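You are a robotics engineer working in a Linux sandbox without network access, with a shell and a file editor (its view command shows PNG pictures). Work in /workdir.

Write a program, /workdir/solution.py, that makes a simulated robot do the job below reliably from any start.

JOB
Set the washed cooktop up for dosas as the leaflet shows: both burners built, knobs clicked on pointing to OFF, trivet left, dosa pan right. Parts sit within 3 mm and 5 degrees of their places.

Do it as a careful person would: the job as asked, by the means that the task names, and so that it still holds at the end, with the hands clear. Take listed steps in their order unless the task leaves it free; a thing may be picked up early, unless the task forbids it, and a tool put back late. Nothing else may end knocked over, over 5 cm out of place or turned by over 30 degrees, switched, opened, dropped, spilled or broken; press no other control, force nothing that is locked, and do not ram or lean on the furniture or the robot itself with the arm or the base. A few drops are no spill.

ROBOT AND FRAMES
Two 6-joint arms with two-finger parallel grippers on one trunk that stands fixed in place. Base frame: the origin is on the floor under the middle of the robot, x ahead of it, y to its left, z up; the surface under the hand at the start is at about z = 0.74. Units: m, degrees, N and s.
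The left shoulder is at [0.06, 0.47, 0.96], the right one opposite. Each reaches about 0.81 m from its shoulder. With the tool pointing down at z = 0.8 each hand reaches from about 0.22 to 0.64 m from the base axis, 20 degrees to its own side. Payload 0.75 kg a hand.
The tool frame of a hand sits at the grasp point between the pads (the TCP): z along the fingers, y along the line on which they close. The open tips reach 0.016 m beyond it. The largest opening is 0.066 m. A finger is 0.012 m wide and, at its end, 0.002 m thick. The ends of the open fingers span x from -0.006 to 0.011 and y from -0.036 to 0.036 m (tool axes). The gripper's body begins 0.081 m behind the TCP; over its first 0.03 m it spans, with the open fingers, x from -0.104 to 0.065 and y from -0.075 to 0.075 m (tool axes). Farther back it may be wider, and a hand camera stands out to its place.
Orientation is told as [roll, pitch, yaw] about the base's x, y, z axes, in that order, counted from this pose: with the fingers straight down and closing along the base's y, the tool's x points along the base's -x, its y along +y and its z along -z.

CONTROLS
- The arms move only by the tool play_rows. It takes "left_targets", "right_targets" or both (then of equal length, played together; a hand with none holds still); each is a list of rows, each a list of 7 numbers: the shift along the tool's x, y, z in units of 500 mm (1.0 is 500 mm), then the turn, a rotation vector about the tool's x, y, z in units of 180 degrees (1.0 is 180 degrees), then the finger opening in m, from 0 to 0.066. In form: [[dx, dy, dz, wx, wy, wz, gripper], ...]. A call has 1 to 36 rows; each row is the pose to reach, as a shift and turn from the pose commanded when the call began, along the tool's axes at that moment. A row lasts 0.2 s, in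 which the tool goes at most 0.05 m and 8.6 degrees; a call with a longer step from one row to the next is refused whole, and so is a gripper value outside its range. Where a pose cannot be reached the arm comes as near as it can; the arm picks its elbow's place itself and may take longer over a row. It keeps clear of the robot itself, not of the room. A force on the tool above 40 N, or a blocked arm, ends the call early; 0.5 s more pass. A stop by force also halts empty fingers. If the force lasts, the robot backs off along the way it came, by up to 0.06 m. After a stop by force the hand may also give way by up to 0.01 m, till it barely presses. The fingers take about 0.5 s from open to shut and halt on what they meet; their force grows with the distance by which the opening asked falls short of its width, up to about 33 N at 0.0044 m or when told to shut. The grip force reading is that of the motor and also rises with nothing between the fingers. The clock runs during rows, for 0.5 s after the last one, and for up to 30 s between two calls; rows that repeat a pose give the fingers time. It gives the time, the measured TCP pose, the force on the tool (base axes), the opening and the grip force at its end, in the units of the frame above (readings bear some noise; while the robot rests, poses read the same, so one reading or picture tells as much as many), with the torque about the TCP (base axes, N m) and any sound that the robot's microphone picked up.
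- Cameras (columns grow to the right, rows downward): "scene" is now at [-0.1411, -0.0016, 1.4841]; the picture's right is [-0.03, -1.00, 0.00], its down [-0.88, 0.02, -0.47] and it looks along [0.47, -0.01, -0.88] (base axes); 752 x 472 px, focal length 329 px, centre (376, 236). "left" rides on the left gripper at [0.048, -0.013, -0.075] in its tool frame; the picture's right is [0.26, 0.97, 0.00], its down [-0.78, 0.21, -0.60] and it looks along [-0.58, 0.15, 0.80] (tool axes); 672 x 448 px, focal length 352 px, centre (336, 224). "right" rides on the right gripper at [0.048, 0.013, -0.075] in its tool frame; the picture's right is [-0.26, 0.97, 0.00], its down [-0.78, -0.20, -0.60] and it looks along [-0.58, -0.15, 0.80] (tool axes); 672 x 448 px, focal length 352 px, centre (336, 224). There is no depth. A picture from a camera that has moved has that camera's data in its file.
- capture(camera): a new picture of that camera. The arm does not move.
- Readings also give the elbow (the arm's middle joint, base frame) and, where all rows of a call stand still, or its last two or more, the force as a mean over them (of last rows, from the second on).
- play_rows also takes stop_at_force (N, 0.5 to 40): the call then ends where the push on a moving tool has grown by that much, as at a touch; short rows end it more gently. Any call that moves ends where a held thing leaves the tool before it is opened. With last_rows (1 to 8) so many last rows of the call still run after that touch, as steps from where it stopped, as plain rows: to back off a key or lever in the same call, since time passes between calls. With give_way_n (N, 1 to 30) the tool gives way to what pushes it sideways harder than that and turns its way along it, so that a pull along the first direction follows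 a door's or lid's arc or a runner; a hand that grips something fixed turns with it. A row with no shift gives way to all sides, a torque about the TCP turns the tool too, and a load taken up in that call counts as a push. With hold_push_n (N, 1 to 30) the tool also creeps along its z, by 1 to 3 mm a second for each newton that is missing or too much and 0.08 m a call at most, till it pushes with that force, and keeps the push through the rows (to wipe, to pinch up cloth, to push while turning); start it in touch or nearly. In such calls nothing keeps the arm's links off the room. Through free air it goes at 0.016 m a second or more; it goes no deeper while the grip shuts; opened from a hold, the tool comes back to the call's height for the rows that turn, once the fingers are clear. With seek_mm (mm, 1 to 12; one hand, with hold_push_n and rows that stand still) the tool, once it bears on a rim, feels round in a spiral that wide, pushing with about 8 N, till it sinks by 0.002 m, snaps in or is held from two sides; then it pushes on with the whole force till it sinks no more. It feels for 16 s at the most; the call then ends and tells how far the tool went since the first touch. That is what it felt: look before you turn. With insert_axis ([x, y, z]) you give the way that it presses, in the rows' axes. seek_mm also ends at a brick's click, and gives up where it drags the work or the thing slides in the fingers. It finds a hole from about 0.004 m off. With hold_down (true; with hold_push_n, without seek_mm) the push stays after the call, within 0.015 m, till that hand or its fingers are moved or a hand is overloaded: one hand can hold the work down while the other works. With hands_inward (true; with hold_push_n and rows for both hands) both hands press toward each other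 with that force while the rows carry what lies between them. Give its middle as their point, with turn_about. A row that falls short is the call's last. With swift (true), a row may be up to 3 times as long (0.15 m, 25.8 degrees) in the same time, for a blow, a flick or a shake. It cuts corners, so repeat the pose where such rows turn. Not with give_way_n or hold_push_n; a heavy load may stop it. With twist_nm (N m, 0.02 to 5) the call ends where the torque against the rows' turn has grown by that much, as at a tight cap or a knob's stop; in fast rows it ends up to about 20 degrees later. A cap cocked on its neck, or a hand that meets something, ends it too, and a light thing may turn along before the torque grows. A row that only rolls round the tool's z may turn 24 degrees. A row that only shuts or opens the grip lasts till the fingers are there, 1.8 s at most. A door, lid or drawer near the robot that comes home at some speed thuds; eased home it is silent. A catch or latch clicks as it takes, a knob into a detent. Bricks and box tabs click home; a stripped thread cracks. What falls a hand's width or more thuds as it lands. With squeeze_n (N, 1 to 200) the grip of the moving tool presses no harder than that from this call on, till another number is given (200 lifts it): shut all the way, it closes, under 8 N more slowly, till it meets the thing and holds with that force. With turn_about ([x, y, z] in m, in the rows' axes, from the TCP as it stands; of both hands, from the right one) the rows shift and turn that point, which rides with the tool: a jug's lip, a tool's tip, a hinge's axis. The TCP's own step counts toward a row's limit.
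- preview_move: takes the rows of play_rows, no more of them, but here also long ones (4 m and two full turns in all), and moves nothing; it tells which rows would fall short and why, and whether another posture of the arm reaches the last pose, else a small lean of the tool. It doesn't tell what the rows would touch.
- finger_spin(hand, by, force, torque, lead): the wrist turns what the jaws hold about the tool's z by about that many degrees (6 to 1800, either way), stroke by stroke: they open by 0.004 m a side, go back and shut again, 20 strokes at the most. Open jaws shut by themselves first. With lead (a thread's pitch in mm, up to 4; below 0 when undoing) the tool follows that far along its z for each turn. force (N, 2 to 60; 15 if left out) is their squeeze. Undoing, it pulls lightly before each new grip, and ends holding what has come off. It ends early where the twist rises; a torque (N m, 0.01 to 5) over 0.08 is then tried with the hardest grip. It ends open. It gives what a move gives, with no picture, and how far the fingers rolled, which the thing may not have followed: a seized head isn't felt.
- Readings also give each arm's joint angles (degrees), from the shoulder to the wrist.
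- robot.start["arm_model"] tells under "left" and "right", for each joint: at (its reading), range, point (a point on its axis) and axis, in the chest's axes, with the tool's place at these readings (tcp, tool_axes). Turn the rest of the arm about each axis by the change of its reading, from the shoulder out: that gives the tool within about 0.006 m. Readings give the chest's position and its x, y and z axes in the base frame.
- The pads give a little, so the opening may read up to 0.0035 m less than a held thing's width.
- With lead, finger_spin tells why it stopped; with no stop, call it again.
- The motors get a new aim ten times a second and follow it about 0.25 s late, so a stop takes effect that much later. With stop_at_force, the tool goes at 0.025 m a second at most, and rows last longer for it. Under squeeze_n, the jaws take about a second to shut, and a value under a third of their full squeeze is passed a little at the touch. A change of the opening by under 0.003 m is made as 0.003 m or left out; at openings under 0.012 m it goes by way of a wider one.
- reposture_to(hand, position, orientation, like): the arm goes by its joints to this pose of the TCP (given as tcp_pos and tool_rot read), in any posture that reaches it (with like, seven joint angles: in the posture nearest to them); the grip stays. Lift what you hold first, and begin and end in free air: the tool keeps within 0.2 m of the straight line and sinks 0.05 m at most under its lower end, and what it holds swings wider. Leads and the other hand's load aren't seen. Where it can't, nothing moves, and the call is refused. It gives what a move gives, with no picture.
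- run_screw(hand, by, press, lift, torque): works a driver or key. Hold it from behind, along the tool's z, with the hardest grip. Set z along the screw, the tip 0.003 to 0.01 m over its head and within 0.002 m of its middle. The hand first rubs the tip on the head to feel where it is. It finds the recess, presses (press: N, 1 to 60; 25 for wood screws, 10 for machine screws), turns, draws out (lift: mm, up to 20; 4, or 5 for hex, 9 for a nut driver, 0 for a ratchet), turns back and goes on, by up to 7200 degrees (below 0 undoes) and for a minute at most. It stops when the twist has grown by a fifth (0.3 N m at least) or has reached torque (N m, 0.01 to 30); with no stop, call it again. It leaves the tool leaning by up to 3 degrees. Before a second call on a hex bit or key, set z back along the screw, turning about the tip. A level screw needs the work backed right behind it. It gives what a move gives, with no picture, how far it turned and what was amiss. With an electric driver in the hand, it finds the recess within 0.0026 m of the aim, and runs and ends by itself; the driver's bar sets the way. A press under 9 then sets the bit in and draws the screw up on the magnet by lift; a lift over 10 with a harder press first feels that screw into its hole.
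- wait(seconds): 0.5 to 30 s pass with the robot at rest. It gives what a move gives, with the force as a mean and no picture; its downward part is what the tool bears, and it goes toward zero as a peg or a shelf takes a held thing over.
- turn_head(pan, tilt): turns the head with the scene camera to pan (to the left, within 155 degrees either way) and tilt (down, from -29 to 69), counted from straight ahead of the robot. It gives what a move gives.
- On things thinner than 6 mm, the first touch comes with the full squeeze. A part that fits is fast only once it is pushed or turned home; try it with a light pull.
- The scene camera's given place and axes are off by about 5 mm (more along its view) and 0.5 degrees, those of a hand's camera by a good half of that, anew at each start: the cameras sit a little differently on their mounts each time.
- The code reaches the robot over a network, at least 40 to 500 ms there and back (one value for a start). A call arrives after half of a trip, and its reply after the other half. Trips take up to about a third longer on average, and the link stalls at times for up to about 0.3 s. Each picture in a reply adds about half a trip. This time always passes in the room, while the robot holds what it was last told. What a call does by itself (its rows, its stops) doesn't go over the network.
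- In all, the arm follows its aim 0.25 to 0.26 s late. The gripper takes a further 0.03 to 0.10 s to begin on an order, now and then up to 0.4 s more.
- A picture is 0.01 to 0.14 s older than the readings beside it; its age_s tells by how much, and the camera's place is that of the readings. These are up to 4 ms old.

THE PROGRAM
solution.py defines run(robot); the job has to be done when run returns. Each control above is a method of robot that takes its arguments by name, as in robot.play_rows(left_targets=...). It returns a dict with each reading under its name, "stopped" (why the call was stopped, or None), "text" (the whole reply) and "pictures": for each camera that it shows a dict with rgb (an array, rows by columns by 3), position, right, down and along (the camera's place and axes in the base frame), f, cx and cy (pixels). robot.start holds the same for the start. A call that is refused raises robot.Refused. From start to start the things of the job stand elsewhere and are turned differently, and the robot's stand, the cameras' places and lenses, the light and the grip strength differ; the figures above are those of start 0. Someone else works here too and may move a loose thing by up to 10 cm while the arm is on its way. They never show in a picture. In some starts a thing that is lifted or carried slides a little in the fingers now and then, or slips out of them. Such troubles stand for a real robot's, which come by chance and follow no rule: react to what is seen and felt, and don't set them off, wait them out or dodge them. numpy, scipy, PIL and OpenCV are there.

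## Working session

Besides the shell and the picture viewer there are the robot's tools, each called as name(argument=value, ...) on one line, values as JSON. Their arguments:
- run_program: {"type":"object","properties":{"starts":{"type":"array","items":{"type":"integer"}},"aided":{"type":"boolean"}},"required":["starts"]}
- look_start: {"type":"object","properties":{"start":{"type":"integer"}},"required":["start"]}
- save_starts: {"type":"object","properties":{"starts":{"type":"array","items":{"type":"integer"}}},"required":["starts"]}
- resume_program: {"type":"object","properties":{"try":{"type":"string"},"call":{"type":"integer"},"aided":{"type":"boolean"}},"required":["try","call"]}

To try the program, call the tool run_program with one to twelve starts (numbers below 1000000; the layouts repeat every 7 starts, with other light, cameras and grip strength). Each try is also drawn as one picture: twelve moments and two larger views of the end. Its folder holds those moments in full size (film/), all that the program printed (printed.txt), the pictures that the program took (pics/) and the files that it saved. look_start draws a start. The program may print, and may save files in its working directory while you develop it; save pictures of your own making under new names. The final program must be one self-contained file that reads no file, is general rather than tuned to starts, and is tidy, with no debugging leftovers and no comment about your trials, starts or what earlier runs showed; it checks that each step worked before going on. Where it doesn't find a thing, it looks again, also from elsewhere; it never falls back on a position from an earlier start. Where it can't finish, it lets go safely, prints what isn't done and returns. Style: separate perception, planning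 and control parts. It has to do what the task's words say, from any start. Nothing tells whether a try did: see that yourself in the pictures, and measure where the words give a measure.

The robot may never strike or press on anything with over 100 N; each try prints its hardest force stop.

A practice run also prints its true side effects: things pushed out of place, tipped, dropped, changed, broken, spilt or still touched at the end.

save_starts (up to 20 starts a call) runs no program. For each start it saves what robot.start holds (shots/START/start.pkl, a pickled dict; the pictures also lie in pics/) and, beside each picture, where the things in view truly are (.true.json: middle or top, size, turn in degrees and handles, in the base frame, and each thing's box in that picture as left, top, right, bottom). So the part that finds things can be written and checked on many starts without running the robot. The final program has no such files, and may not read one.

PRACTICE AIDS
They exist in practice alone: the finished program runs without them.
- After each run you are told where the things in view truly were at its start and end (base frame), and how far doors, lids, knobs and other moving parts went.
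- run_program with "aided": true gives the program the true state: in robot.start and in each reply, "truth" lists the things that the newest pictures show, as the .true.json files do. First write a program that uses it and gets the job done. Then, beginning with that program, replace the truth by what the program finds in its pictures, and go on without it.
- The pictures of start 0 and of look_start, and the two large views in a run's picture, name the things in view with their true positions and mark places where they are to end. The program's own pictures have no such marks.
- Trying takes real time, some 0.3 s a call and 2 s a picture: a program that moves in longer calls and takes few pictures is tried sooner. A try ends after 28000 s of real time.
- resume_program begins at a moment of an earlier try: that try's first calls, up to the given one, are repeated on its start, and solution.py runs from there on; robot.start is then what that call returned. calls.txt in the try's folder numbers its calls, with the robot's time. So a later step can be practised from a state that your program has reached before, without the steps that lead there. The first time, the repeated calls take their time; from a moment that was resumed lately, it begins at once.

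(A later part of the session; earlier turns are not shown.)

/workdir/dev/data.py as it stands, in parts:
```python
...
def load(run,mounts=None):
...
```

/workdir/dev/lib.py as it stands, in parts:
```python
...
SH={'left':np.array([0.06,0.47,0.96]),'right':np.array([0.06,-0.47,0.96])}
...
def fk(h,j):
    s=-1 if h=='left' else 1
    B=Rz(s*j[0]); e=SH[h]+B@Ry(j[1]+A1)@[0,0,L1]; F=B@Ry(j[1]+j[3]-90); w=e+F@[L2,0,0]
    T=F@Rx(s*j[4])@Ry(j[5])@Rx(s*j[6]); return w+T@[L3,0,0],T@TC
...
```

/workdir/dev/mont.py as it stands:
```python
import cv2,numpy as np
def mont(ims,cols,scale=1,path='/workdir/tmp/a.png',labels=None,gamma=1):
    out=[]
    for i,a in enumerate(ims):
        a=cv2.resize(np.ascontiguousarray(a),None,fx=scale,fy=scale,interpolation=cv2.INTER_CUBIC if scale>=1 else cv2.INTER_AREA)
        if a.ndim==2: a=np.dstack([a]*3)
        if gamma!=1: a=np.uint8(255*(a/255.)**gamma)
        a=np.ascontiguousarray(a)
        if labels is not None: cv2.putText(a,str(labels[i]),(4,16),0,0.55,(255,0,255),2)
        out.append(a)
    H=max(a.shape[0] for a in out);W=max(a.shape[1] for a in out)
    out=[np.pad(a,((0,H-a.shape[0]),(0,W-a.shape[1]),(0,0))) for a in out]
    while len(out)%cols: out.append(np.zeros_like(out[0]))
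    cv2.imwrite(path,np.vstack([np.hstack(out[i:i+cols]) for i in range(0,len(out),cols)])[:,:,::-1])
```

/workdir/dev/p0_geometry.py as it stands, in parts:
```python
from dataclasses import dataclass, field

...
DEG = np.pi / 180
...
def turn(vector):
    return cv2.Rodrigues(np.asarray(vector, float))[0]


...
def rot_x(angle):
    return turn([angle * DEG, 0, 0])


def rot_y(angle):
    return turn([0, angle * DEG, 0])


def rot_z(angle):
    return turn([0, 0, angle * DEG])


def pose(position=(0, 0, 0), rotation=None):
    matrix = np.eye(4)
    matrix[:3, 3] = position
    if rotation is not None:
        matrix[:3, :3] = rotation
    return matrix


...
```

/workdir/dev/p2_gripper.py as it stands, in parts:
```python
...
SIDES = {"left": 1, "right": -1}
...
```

run_program(starts=[1,2,3,4,5,6])

```text
start 1: the program crashed; ended at 8 s after 6 calls; force stops 0; side effects: none; picture: runs/010_start1/film.png
truly, at the start (base frame, m): burner cup middle [0.344, 0.085, 0.776], turned -83.0 degrees; washed drip tray middle [0.289, 0.223, 0.747], turned -90.0 degrees; brass burner crown middle [0.353, -0.101, 0.748], turned -107.0 degrees; washed pan support middle [0.608, 0.325, 0.755], turned -50.0 degrees; burner cup middle [0.347, -0.003, 0.776], turned -85.0 degrees; washed drip tray middle [0.308, -0.495, 0.747], turned -98.0 degrees; brass burner crown middle [0.241, -0.068, 0.748], turned -107.0 degrees; washed pan support middle [0.329, 0.466, 0.755], turned -42.0 degrees; washed trivet middle [0.339, -0.311, 0.745], turned -91.0 degrees; washed dosa pan middle [0.62, -0.458, 0.753], turned -3.0 degrees; cooktop knob middle [0.235, 0.076, 0.756], turned -50.0 degrees; cooktop knob middle [0.351, -0.191, 0.756], turned -138.0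 degrees
truly, at the end (base frame, m): burner cup middle [0.344, 0.085, 0.776], turned -83.0 degrees; washed drip tray middle [0.289, 0.223, 0.747], turned -90.0 degrees; brass burner crown middle [0.353, -0.101, 0.748], turned -107.0 degrees; washed pan support middle [0.608, 0.325, 0.755], turned -50.0 degrees; burner cup middle [0.347, -0.003, 0.776], turned -85.0 degrees; washed drip tray middle [0.308, -0.495, 0.747], turned -98.0 degrees; brass burner crown middle [0.241, -0.068, 0.748], turned -107.0 degrees; washed pan support middle [0.329, 0.466, 0.755], turned -42.0 degrees; washed trivet middle [0.339, -0.311, 0.745], turned -91.0 degrees; washed dosa pan middle [0.62, -0.458, 0.753], turned -3.0 degrees; cooktop knob middle [0.235, 0.076, 0.756], turned -50.0 degrees; cooktop knob middle [0.351, -0.191, 0.756], turned -138.0 degrees; leaflet middle [0.849, -0.05, 0.993], turned -90.0 degrees
Traceback (most recent call last):
  File "solution.py", line 9, in run
    d.repost(h,[0.55,-0.25,1.05],Rz(25)@Ry(-70)@R0@Rz(80)); d.repost(h,p,M); d.cap(h)
                                                            ~~~~~~~~^^^^^^^
  File "/workdir/dev/lib.py", line 34, in repost
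    r=s.call('reposture_to',hand=h,position=list(map(float,p)),orientation=list(map(float,rpy(M))),**k); s.cmd[h]=(np.array(p,float),M); return r
  File "/workdir/dev/lib.py", line 26, in call
    r=getattr(s.r,name)(**k); s.log.append((name,k,r))
Refused: it found no way there; nothing moved

start 2: the program crashed; ended at 8 s after 6 calls; force stops 0; side effects: none; picture: runs/010_start2/film.png
truly, at the start (base frame, m): burner cup middle [0.385, 0.119, 0.776], turned -100.0 degrees; washed drip tray middle [0.328, 0.26, 0.747], turned -88.0 degrees; brass burner crown middle [0.384, -0.092, 0.748], turned -91.0 degrees; washed pan support middle [0.646, 0.378, 0.755], turned -80.0 degrees; burner cup middle [0.39, 0.034, 0.776], turned -87.0 degrees; washed drip tray middle [0.327, -0.429, 0.747], turned -85.0 degrees; brass burner crown middle [0.261, -0.017, 0.748], turned -84.0 degrees; washed pan support middle [0.396, 0.511, 0.755], turned -36.0 degrees; washed trivet middle [0.314, -0.242, 0.745], turned -110.0 degrees; washed dosa pan middle [0.645, -0.43, 0.753], turned -12.0 degrees; cooktop knob middle [0.3, 0.107, 0.756], turned -21.0 degrees; cooktop knob middle [0.289, -0.121, 0.756], turned -160.0 degrees
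truly, at the end (base frame, m): burner cup middle [0.385, 0.119, 0.776], turned -100.0 degrees; washed drip tray middle [0.328, 0.26, 0.747], turned -88.0 degrees; brass burner crown middle [0.384, -0.092, 0.748], turned -91.0 degrees; washed pan support middle [0.646, 0.378, 0.755], turned -80.0 degrees; burner cup middle [0.39, 0.034, 0.776], turned -87.0 degrees; washed drip tray middle [0.327, -0.429, 0.747], turned -85.0 degrees; brass burner crown middle [0.261, -0.017, 0.748], turned -84.0 degrees; washed pan support middle [0.396, 0.511, 0.755], turned -36.0 degrees; washed trivet middle [0.314, -0.242, 0.745], turned -110.0 degrees; washed dosa pan middle [0.645, -0.43, 0.753], turned -12.0 degrees; cooktop knob middle [0.3, 0.107, 0.756], turned -21.0 degrees; cooktop knob middle [0.289, -0.121, 0.756], turned -160.0 degrees; leaflet middle [0.899, 0.0, 0.993], turned -90.0 degrees
Traceback (most recent call last):
  File "solution.py", line 9, in run
    d.repost(h,[0.55,-0.25,1.05],Rz(25)@Ry(-70)@R0@Rz(80)); d.repost(h,p,M); d.cap(h)
                                                            ~~~~~~~~^^^^^^^
  File "/workdir/dev/lib.py", line 34, in repost
    r=s.call('reposture_to',hand=h,position=list(map(float,p)),orientation=list(map(float,rpy(M))),**k); s.cmd[h]=(np.array(p,float),M); return r
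  File "/workdir/dev/lib.py", line 26, in call
    r=getattr(s.r,name)(**k); s.log.append((name,k,r))
Refused: it found no way there; nothing moved

start 3: the program crashed; ended at 10 s after 6 calls; force stops 0; side effects: none; picture: runs/010_start3/film.png
truly, at the start (base frame, m): burner cup middle [0.321, 0.06, 0.776], turned -89.0 degrees; washed drip tray middle [0.28, 0.222, 0.747], turned -91.0 degrees; brass burner crown middle [0.354, -0.118, 0.748], turned -124.0 degrees; washed pan support middle [0.704, 0.391, 0.755], turned -58.0 degrees; burner cup middle [0.351, -0.016, 0.777], turned -91.0 degrees; washed drip tray middle [0.287, -0.525, 0.747], turned -97.0 degrees; brass burner crown middle [0.229, -0.074, 0.748], turned -80.0 degrees; washed pan support middle [0.37, 0.474, 0.755], turned -35.0 degrees; washed trivet middle [0.28, -0.293, 0.745], turned -90.0 degrees; washed dosa pan middle [0.615, -0.484, 0.753], turned -17.0 degrees; cooktop knob middle [0.237, 0.041, 0.756], turned -27.0 degrees; cooktop knob middle [0.232, -0.176, 0.756], turned -172.0 degrees
truly, at the end (base frame, m): burner cup middle [0.321, 0.06, 0.776], turned -89.0 degrees; washed drip tray middle [0.28, 0.222, 0.747], turned -91.0 degrees; brass burner crown middle [0.354, -0.118, 0.748], turned -124.0 degrees; washed pan support middle [0.704, 0.391, 0.755], turned -58.0 degrees; burner cup middle [0.351, -0.016, 0.777], turned -91.0 degrees; washed drip tray middle [0.287, -0.525, 0.747], turned -97.0 degrees; brass burner crown middle [0.229, -0.074, 0.748], turned -80.0 degrees; washed pan support middle [0.37, 0.474, 0.755], turned -35.0 degrees; washed trivet middle [0.28, -0.293, 0.745], turned -90.0 degrees; washed dosa pan middle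 [0.615, -0.484, 0.753], turned -17.0 degrees; cooktop knob middle [0.237, 0.041, 0.756], turned -27.0 degrees; cooktop knob middle [0.232, -0.176, 0.756], turned -172.0 degrees; leaflet middle [0.849, -0.05, 0.993], turned -90.0 degrees
Traceback (most recent call last):
  File "solution.py", line 9, in run
    d.repost(h,[0.55,-0.25,1.05],Rz(25)@Ry(-70)@R0@Rz(80)); d.repost(h,p,M); d.cap(h)
                                                            ~~~~~~~~^^^^^^^
  File "/workdir/dev/lib.py", line 34, in repost
    r=s.call('reposture_to',hand=h,position=list(map(float,p)),orientation=list(map(float,rpy(M))),**k); s.cmd[h]=(np.array(p,float),M); return r
  File "/workdir/dev/lib.py", line 26, in call
    r=getattr(s.r,name)(**k); s.log.append((name,k,r))
Refused: it found no way there; nothing moved

start 4: the program crashed; ended at 9 s after 6 calls; force stops 0; side effects: none; picture: runs/010_start4/film.png
truly, at the start (base frame, m): burner cup middle [0.372, 0.129, 0.776], turned -101.0 degrees; washed drip tray middle [0.322, 0.268, 0.747], turned -90.0 degrees; brass burner crown middle [0.375, -0.067, 0.748], turned -125.0 degrees; washed pan support middle [0.702, 0.396, 0.755], turned -62.0 degrees; burner cup middle [0.375, 0.034, 0.776], turned -85.0 degrees; washed drip tray middle [0.336, -0.459, 0.747], turned -90.0 degrees; brass burner crown middle [0.288, -0.023, 0.748], turned -95.0 degrees; washed pan support middle [0.4, 0.527, 0.755], turned -42.0 degrees; washed trivet middle [0.293, -0.246, 0.745], turned -95.0 degrees; washed dosa pan middle [0.648, -0.463, 0.753], turned 7.0 degrees; cooktop knob middle [0.291, 0.063, 0.756], turned -36.0 degrees; cooktop knob middle [0.272, -0.107, 0.756], turned -175.0 degrees
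truly, at the end (base frame, m): burner cup middle [0.372, 0.129, 0.776], turned -101.0 degrees; washed drip tray middle [0.322, 0.268, 0.747], turned -90.0 degrees; brass burner crown middle [0.375, -0.067, 0.748], turned -125.0 degrees; washed pan support middle [0.702, 0.396, 0.755], turned -62.0 degrees; burner cup middle [0.375, 0.034, 0.776], turned -85.0 degrees; washed drip tray middle [0.336, -0.459, 0.747], turned -90.0 degrees; brass burner crown middle [0.288, -0.023, 0.748], turned -95.0 degrees; washed pan support middle [0.4, 0.527, 0.755], turned -42.0 degrees; washed trivet middle [0.293, -0.246, 0.745], turned -95.0 degrees; washed dosa pan middle [0.648, -0.463, 0.753], turned 7.0 degrees; cooktop knob middle [0.291, 0.063, 0.756], turned -36.0 degrees; cooktop knob middle [0.272, -0.107, 0.756], turned -175.0 degrees; leaflet middle [0.899, 0.0, 0.993], turned -90.0 degrees
Traceback (most recent call last):
  File "solution.py", line 9, in run
    d.repost(h,[0.55,-0.25,1.05],Rz(25)@Ry(-70)@R0@Rz(80)); d.repost(h,p,M); d.cap(h)
                                                            ~~~~~~~~^^^^^^^
  File "/workdir/dev/lib.py", line 34, in repost
    r=s.call('reposture_to',hand=h,position=list(map(float,p)),orientation=list(map(float,rpy(M))),**k); s.cmd[h]=(np.array(p,float),M); return r
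  File "/workdir/dev/lib.py", line 26, in call
    r=getattr(s.r,name)(**k); s.log.append((name,k,r))
Refused: it found no way there; nothing moved

start 5: the program crashed; ended at 8 s after 6 calls; force stops 0; side effects: none; picture: runs/010_start5/film.png
truly, at the start (base frame, m): burner cup middle [0.348, 0.085, 0.776], turned -108.0 degrees; washed drip tray middle [0.288, 0.23, 0.747], turned -90.0 degrees; brass burner crown middle [0.341, -0.128, 0.748], turned -126.0 degrees; washed pan support middle [0.613, 0.321, 0.755], turned -93.0 degrees; burner cup middle [0.327, -0.003, 0.776], turned -108.0 degrees; washed drip tray middle [0.299, -0.509, 0.747], turned -105.0 degrees; brass burner crown middle [0.226, -0.068, 0.748], turned -88.0 degrees; washed pan support middle [0.345, 0.455, 0.755], turned -40.0 degrees; washed trivet middle [0.281, -0.291, 0.745], turned -87.0 degrees; washed dosa pan middle [0.624, -0.47, 0.753], turned -6.0 degrees; cooktop knob middle [0.219, 0.051, 0.756], turned -21.0 degrees; cooktop knob middle [0.247, -0.145, 0.756], turned 176.0 degrees
truly, at the end (base frame, m): burner cup middle [0.348, 0.085, 0.776], turned -108.0 degrees; washed drip tray middle [0.288, 0.23, 0.747], turned -90.0 degrees; brass burner crown middle [0.341, -0.128, 0.748], turned -126.0 degrees; washed pan support middle [0.613, 0.321, 0.755], turned -93.0 degrees; burner cup middle [0.327, -0.003, 0.776], turned -108.0 degrees; washed drip tray middle [0.299, -0.509, 0.747], turned -105.0 degrees; brass burner crown middle [0.226, -0.068, 0.748], turned -88.0 degrees; washed pan support middle [0.345, 0.455, 0.755], turned -40.0 degrees; washed trivet middle [0.281, -0.291, 0.745], turned -87.0 degrees; washed dosa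 pan middle [0.624, -0.47, 0.753], turned -6.0 degrees; cooktop knob middle [0.219, 0.051, 0.756], turned -21.0 degrees; cooktop knob middle [0.247, -0.145, 0.756], turned 176.0 degrees; leaflet middle [0.849, -0.05, 0.993], turned -90.0 degrees
Traceback (most recent call last):
  File "solution.py", line 9, in run
    d.repost(h,[0.55,-0.25,1.05],Rz(25)@Ry(-70)@R0@Rz(80)); d.repost(h,p,M); d.cap(h)
                                                            ~~~~~~~~^^^^^^^
  File "/workdir/dev/lib.py", line 34, in repost
    r=s.call('reposture_to',hand=h,position=list(map(float,p)),orientation=list(map(float,rpy(M))),**k); s.cmd[h]=(np.array(p,float),M); return r
  File "/workdir/dev/lib.py", line 26, in call
    r=getattr(s.r,name)(**k); s.log.append((name,k,r))
Refused: it found no way there; nothing moved

start 6: the program crashed; ended at 8 s after 6 calls; force stops 0; side effects: none; picture: runs/010_start6/film.png
truly, at the start (base frame, m): burner cup middle [0.317, 0.074, 0.776], turned -100.0 degrees; washed drip tray middle [0.285, 0.223, 0.747], turned -89.0 degrees; brass burner crown middle [0.335, -0.155, 0.748], turned -97.0 degrees; washed pan support middle [0.674, 0.35, 0.755], turned -76.0 degrees; burner cup middle [0.337, -0.024, 0.776], turned -91.0 degrees; washed drip tray middle [0.31, -0.475, 0.747], turned -91.0 degrees; brass burner crown middle [0.25, -0.068, 0.748], turned -85.0 degrees; washed pan support middle [0.378, 0.457, 0.755], turned -51.0 degrees; washed trivet middle [0.244, -0.286, 0.745], turned -89.0 degrees; washed dosa pan middle [0.652, -0.515, 0.753], turned 23.0 degrees; cooktop knob middle [0.232, 0.055, 0.756], turned -71.0 degrees; cooktop knob middle [0.241, -0.171, 0.756], turned -179.0 degrees
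truly, at the end (base frame, m): burner cup middle [0.317, 0.074, 0.776], turned -100.0 degrees; washed drip tray middle [0.285, 0.223, 0.747], turned -89.0 degrees; brass burner crown middle [0.335, -0.155, 0.748], turned -97.0 degrees; washed pan support middle [0.674, 0.35, 0.755], turned -76.0 degrees; burner cup middle [0.337, -0.024, 0.776], turned -91.0 degrees; washed drip tray middle [0.31, -0.475, 0.747], turned -91.0 degrees; brass burner crown middle [0.25, -0.068, 0.748], turned -85.0 degrees; washed pan support middle [0.378, 0.457, 0.755], turned -51.0 degrees; washed trivet middle [0.244, -0.286, 0.745], turned -89.0 degrees; washed dosa pan middle [0.652, -0.515, 0.753], turned 23.0 degrees; cooktop knob middle [0.232, 0.055, 0.756], turned -71.0 degrees; cooktop knob middle [0.241, -0.171, 0.756], turned -179.0 degrees; leaflet middle [0.849, -0.05, 0.993], turned -90.0 degrees
Traceback (most recent call last):
  File "solution.py", line 9, in run
    d.repost(h,[0.55,-0.25,1.05],Rz(25)@Ry(-70)@R0@Rz(80)); d.repost(h,p,M); d.cap(h)
                                                            ~~~~~~~~^^^^^^^
  File "/workdir/dev/lib.py", line 34, in repost
    r=s.call('reposture_to',hand=h,position=list(map(float,p)),orientation=list(map(float,rpy(M))),**k); s.cmd[h]=(np.array(p,float),M); return r
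  File "/workdir/dev/lib.py", line 26, in call
    r=getattr(s.r,name)(**k); s.log.append((name,k,r))
Refused: it found no way there; nothing moved
```

```bash
cd /workdir; python3 - <<'E'
import sys; sys.path.insert(0,'dev')
import cv2,glob
from mont import mont
f=[sorted(glob.glob(f'runs/010_start{n}/pics/*scene.png'))[-1] for n in range(1,7)]; print(f[0])
mont([cv2.imread(x)[:360,90:680,::-1] for x in f],2,1.4)
E
```

```text
runs/010_start1/pics/005_scene.png
```

View /workdir/tmp/a.png

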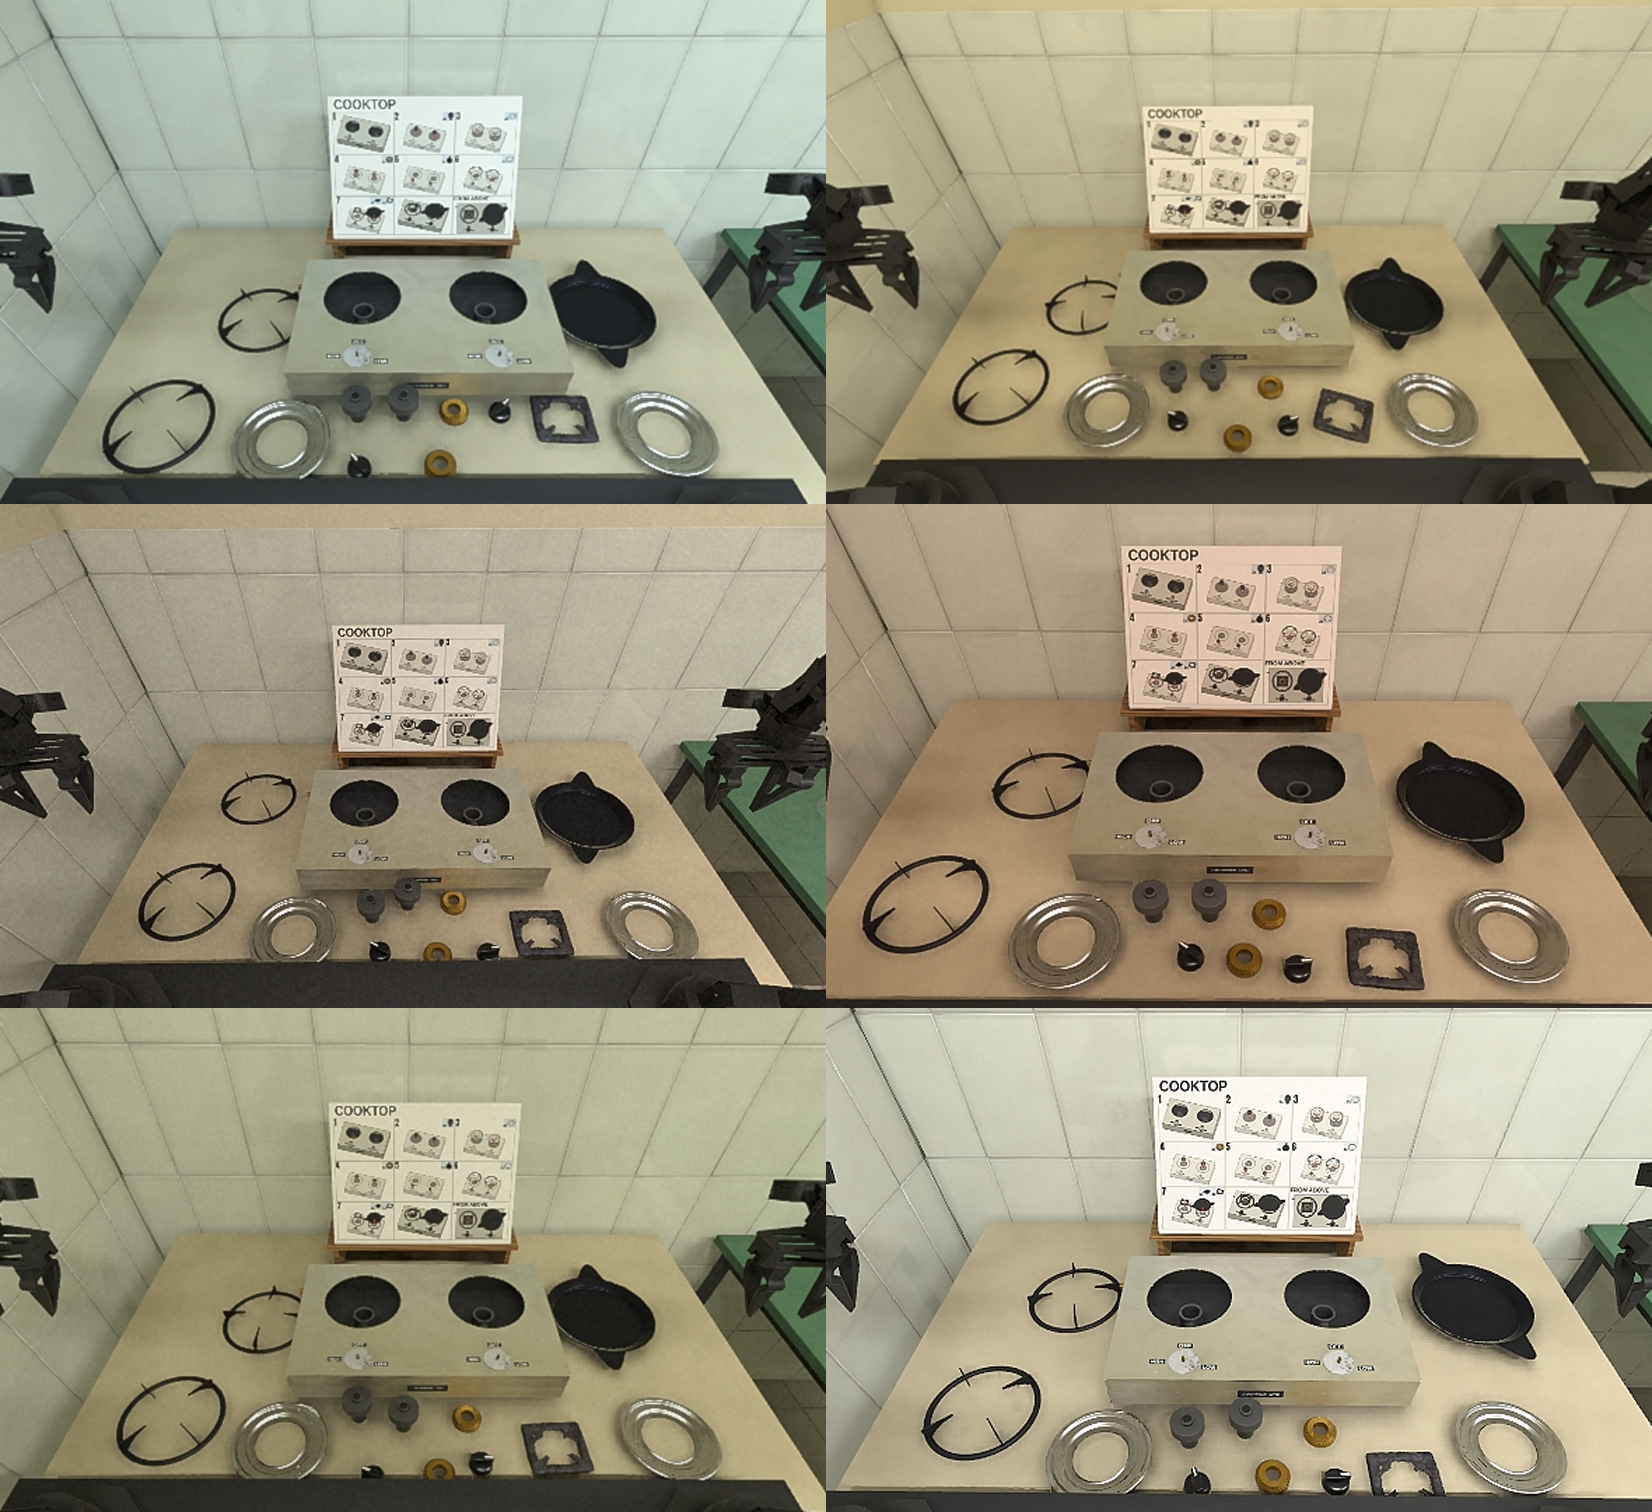

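```bash
cd /workdir
cat > dev/p3_kinematics.py <<'E'
from p2_gripper import *  #dev

# ======================================================================================
# The arms' kinematics. Joints, in degrees: waist, shoulder, elbow, forearm roll, wrist, tool roll.
# ======================================================================================

UPPER_ARM, ELBOW_BEND = math.hypot(0.3, 0.06), math.degrees(math.atan2(0.06, 0.3))
FOREARM, HAND = 0.3, 0.1997
JOINT_RANGE = np.array([(-170, 170), (-100, 68), (8, 172), (-120, 120), (12, 122), (-168, 168)], float)
TOOL_IN_WRIST = np.array([[0.0, 0.0, 1.0], [0.0, 1.0, 0.0], [-1.0, 0.0, 0.0]])


class Linkage:
    """One arm's ideal chain from the shoulder to the TCP."""

    def __init__(self, side, shoulder):
        self.side, self.shoulder = side, np.asarray(shoulder, float)

    def tool(self, joints):
        waist, shoulder, elbow, roll, wrist, spin = joints
        heading = rot_z(-self.side * waist)
        forearm = heading @ rot_y(shoulder + elbow - 90)
        hand = forearm @ rot_x(-self.side * roll) @ rot_y(wrist) @ rot_x(-self.side * spin)
        upper = heading @ rot_y(shoulder + ELBOW_BEND)
        position = self.shoulder + UPPER_ARM * upper[:, 2] + FOREARM * forearm[:, 0] + HAND * hand[:, 0]
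        return pose(position, hand @ TOOL_IN_WRIST)

    def joints(self, tool):
        """The joints for a tool pose, or None beyond the arm's reach."""
        x, y, z = tool[:3, 3] - HAND * tool[:3, 2] - self.shoulder
        reach = math.sqrt(x * x + y * y + z * z)
        if not 0.05 < reach < UPPER_ARM + FOREARM:
            return None
        heading, rise = math.atan2(y, x) / DEG, math.asin(z / reach) / DEG
        lift = math.acos((UPPER_ARM ** 2 + reach ** 2 - FOREARM ** 2) / (2 * UPPER_ARM * reach)) / DEG
        pitch = math.acos((FOREARM ** 2 + reach ** 2 - UPPER_ARM ** 2) / (2 * FOREARM * reach)) / DEG - rise
        shoulder = 90 - rise - lift - ELBOW_BEND
        hand = (rot_z(heading) @ rot_y(pitch)).T @ tool[:3, :3] @ TOOL_IN_WRIST.T
        roll, spin = math.atan2(hand[1, 0], -hand[2, 0]) / DEG, math.atan2(hand[0, 1], hand[0, 2]) / DEG
        wrist = math.acos(max(-1.0, min(1.0, hand[0, 0]))) / DEG
        return np.array([-self.side * heading, shoulder, pitch + 90 - shoulder,
                         -self.side * roll, wrist, -self.side * spin])

    def jacobian(self, joints):
        """The TCP's shift for each degree of each joint."""
        here = self.tool(joints)[:3, 3]
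        return np.array([(self.tool(joints + 0.01 * step)[:3, 3] - here) / 0.01 for step in np.eye(6)]).T


def joint_margin(joints):
    """Degrees between the joints and the nearest end of their working ranges."""
    if joints is None:
        return -np.inf
    return float(min((joints - JOINT_RANGE[:, 0]).min(), (JOINT_RANGE[:, 1] - joints).min()))


def gravity_sag(joints):
    """How far the arm's own weight turns each soft joint from its aim."""
    pitch = (joints[1] + joints[2] - 90) * DEG
    upper, fore, hand = math.sin((joints[1] + ELBOW_BEND) * DEG), math.cos(pitch), math.cos(pitch + joints[4] * DEG)
    return np.array([0, 0.96 * upper + 0.59 * fore + 0.15 * hand, 0.57 * fore + 0.12 * hand, 0, 0.07, 0])


def joint_friction(joints):
    """How far each joint trails its aim through friction."""
    return np.array([0.24, 0.25 + 0.44 * abs(gravity_sag(joints)[1]), 0.47, 0.17, 0.13, 0.32])
E
python3 - <<'E'
import re
p='/workdir/dev/p0_geometry.py'; s=open(p).read()
s=s.replace('from dataclasses','import math\nfrom dataclasses')
s=s.replace('''    return turn([angle * DEG, 0, 0])''','''    cos, sin = math.cos(angle * DEG), math.sin(angle * DEG)
    return np.array([[1, 0, 0], [0, cos, -sin], [0, sin, cos]])''')
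s=s.replace('''    return turn([0, angle * DEG, 0])''','''    cos, sin = math.cos(angle * DEG), math.sin(angle * DEG)
    return np.array([[cos, 0, sin], [0, 1, 0], [-sin, 0, cos]])''')
s=s.replace('''    return turn([0, 0, angle * DEG])''','''    cos, sin = math.cos(angle * DEG), math.sin(angle * DEG)
    return np.array([[cos, -sin, 0], [sin, cos, 0], [0, 0, 1]])''')
open(p,'w').write(s)
E
cat > tmp/k1.py <<'E'
import sys; sys.path.insert(0,'dev')
from p3_kinematics import *
import lib,pickle
for h,s in SIDES.items():
    K=Linkage(s,lib.SH[h]); q=np.array([30,20,80,25,60,-100.]); p,M=lib.fk(h,np.insert(q,2,0)); T=K.tool(q)
    print(np.abs(T-pose(p,M)).max(),K.joints(T))
par,O=pickle.load(open('tmp/cook3.pkl','rb')); print({k:round(v*1000*135/140,2) for k,v in par.items()})
for n in range(3):
    s=pickle.load(open(f'shots/{n}/start.pkl','rb')); print(s['chest position'],s['chest axes'],s['arm_model']['left']['point'][1],s['arm_model']['right']['point'][1], s['pictures']['left']['position'],s['pictures']['left']['along'])
E
python3 tmp/k1.py
```

```text
2.7755575615628914e-16 [  30.   20.   80.   25.   60. -100.]
2.7755575615628914e-16 [  30.   20.   80.   25.   60. -100.]
{'rw': np.float64(83.42), 'dx': np.float64(-165.71), 'rd': np.float64(26.47), 'hd': np.float64(1.88), 'ox': np.float64(36.98), 'lh': np.float64(5.42), 'lw': np.float64(13.88), 'lz': np.float64(0.2), 'hx': np.float64(-0.01), 'hy': np.float64(45.94), 'lx': np.float64(-11.99), 'ly': np.float64(-44.94), 'so': np.float64(24.02), 'si': np.float64(18.44), 'sz': np.float64(-42.79), 'xf': np.float64(-204.73), 'xb': np.float64(125.83), 'yw': np.float64(269.82), 'pr': np.float64(2.69)}
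[-0.0, -0.0001, 0.9601] [[1.0, -0.0002, 0.0], [0.0002, 1.0, 0.0], [0.0, 0.0, 1.0]] [0.06, 0.47, 0.0] [0.06, -0.47, 0.0] [0.297  0.0634 1.0705] [ 0.5657  0.1666 -0.8076]
[-0.0, -0.0001, 0.9601] [[1.0, -0.0002, 0.0], [0.0002, 1.0, 0.0], [0.0, 0.0, 1.0]] [0.06, 0.47, 0.0] [0.06, -0.47, 0.0] [0.2853 0.1027 1.0716] [ 0.565   0.1665 -0.8081]
[-0.0, -0.0001, 0.96] [[1.0, 0.0, 0.0], [0.0, 1.0, 0.0], [0.0, 0.0, 1.0]] [0.06, 0.47, 0.0] [0.06, -0.47, 0.0] [0.2842 0.1067 1.0716] [ 0.5682  0.1664 -0.8059]
```

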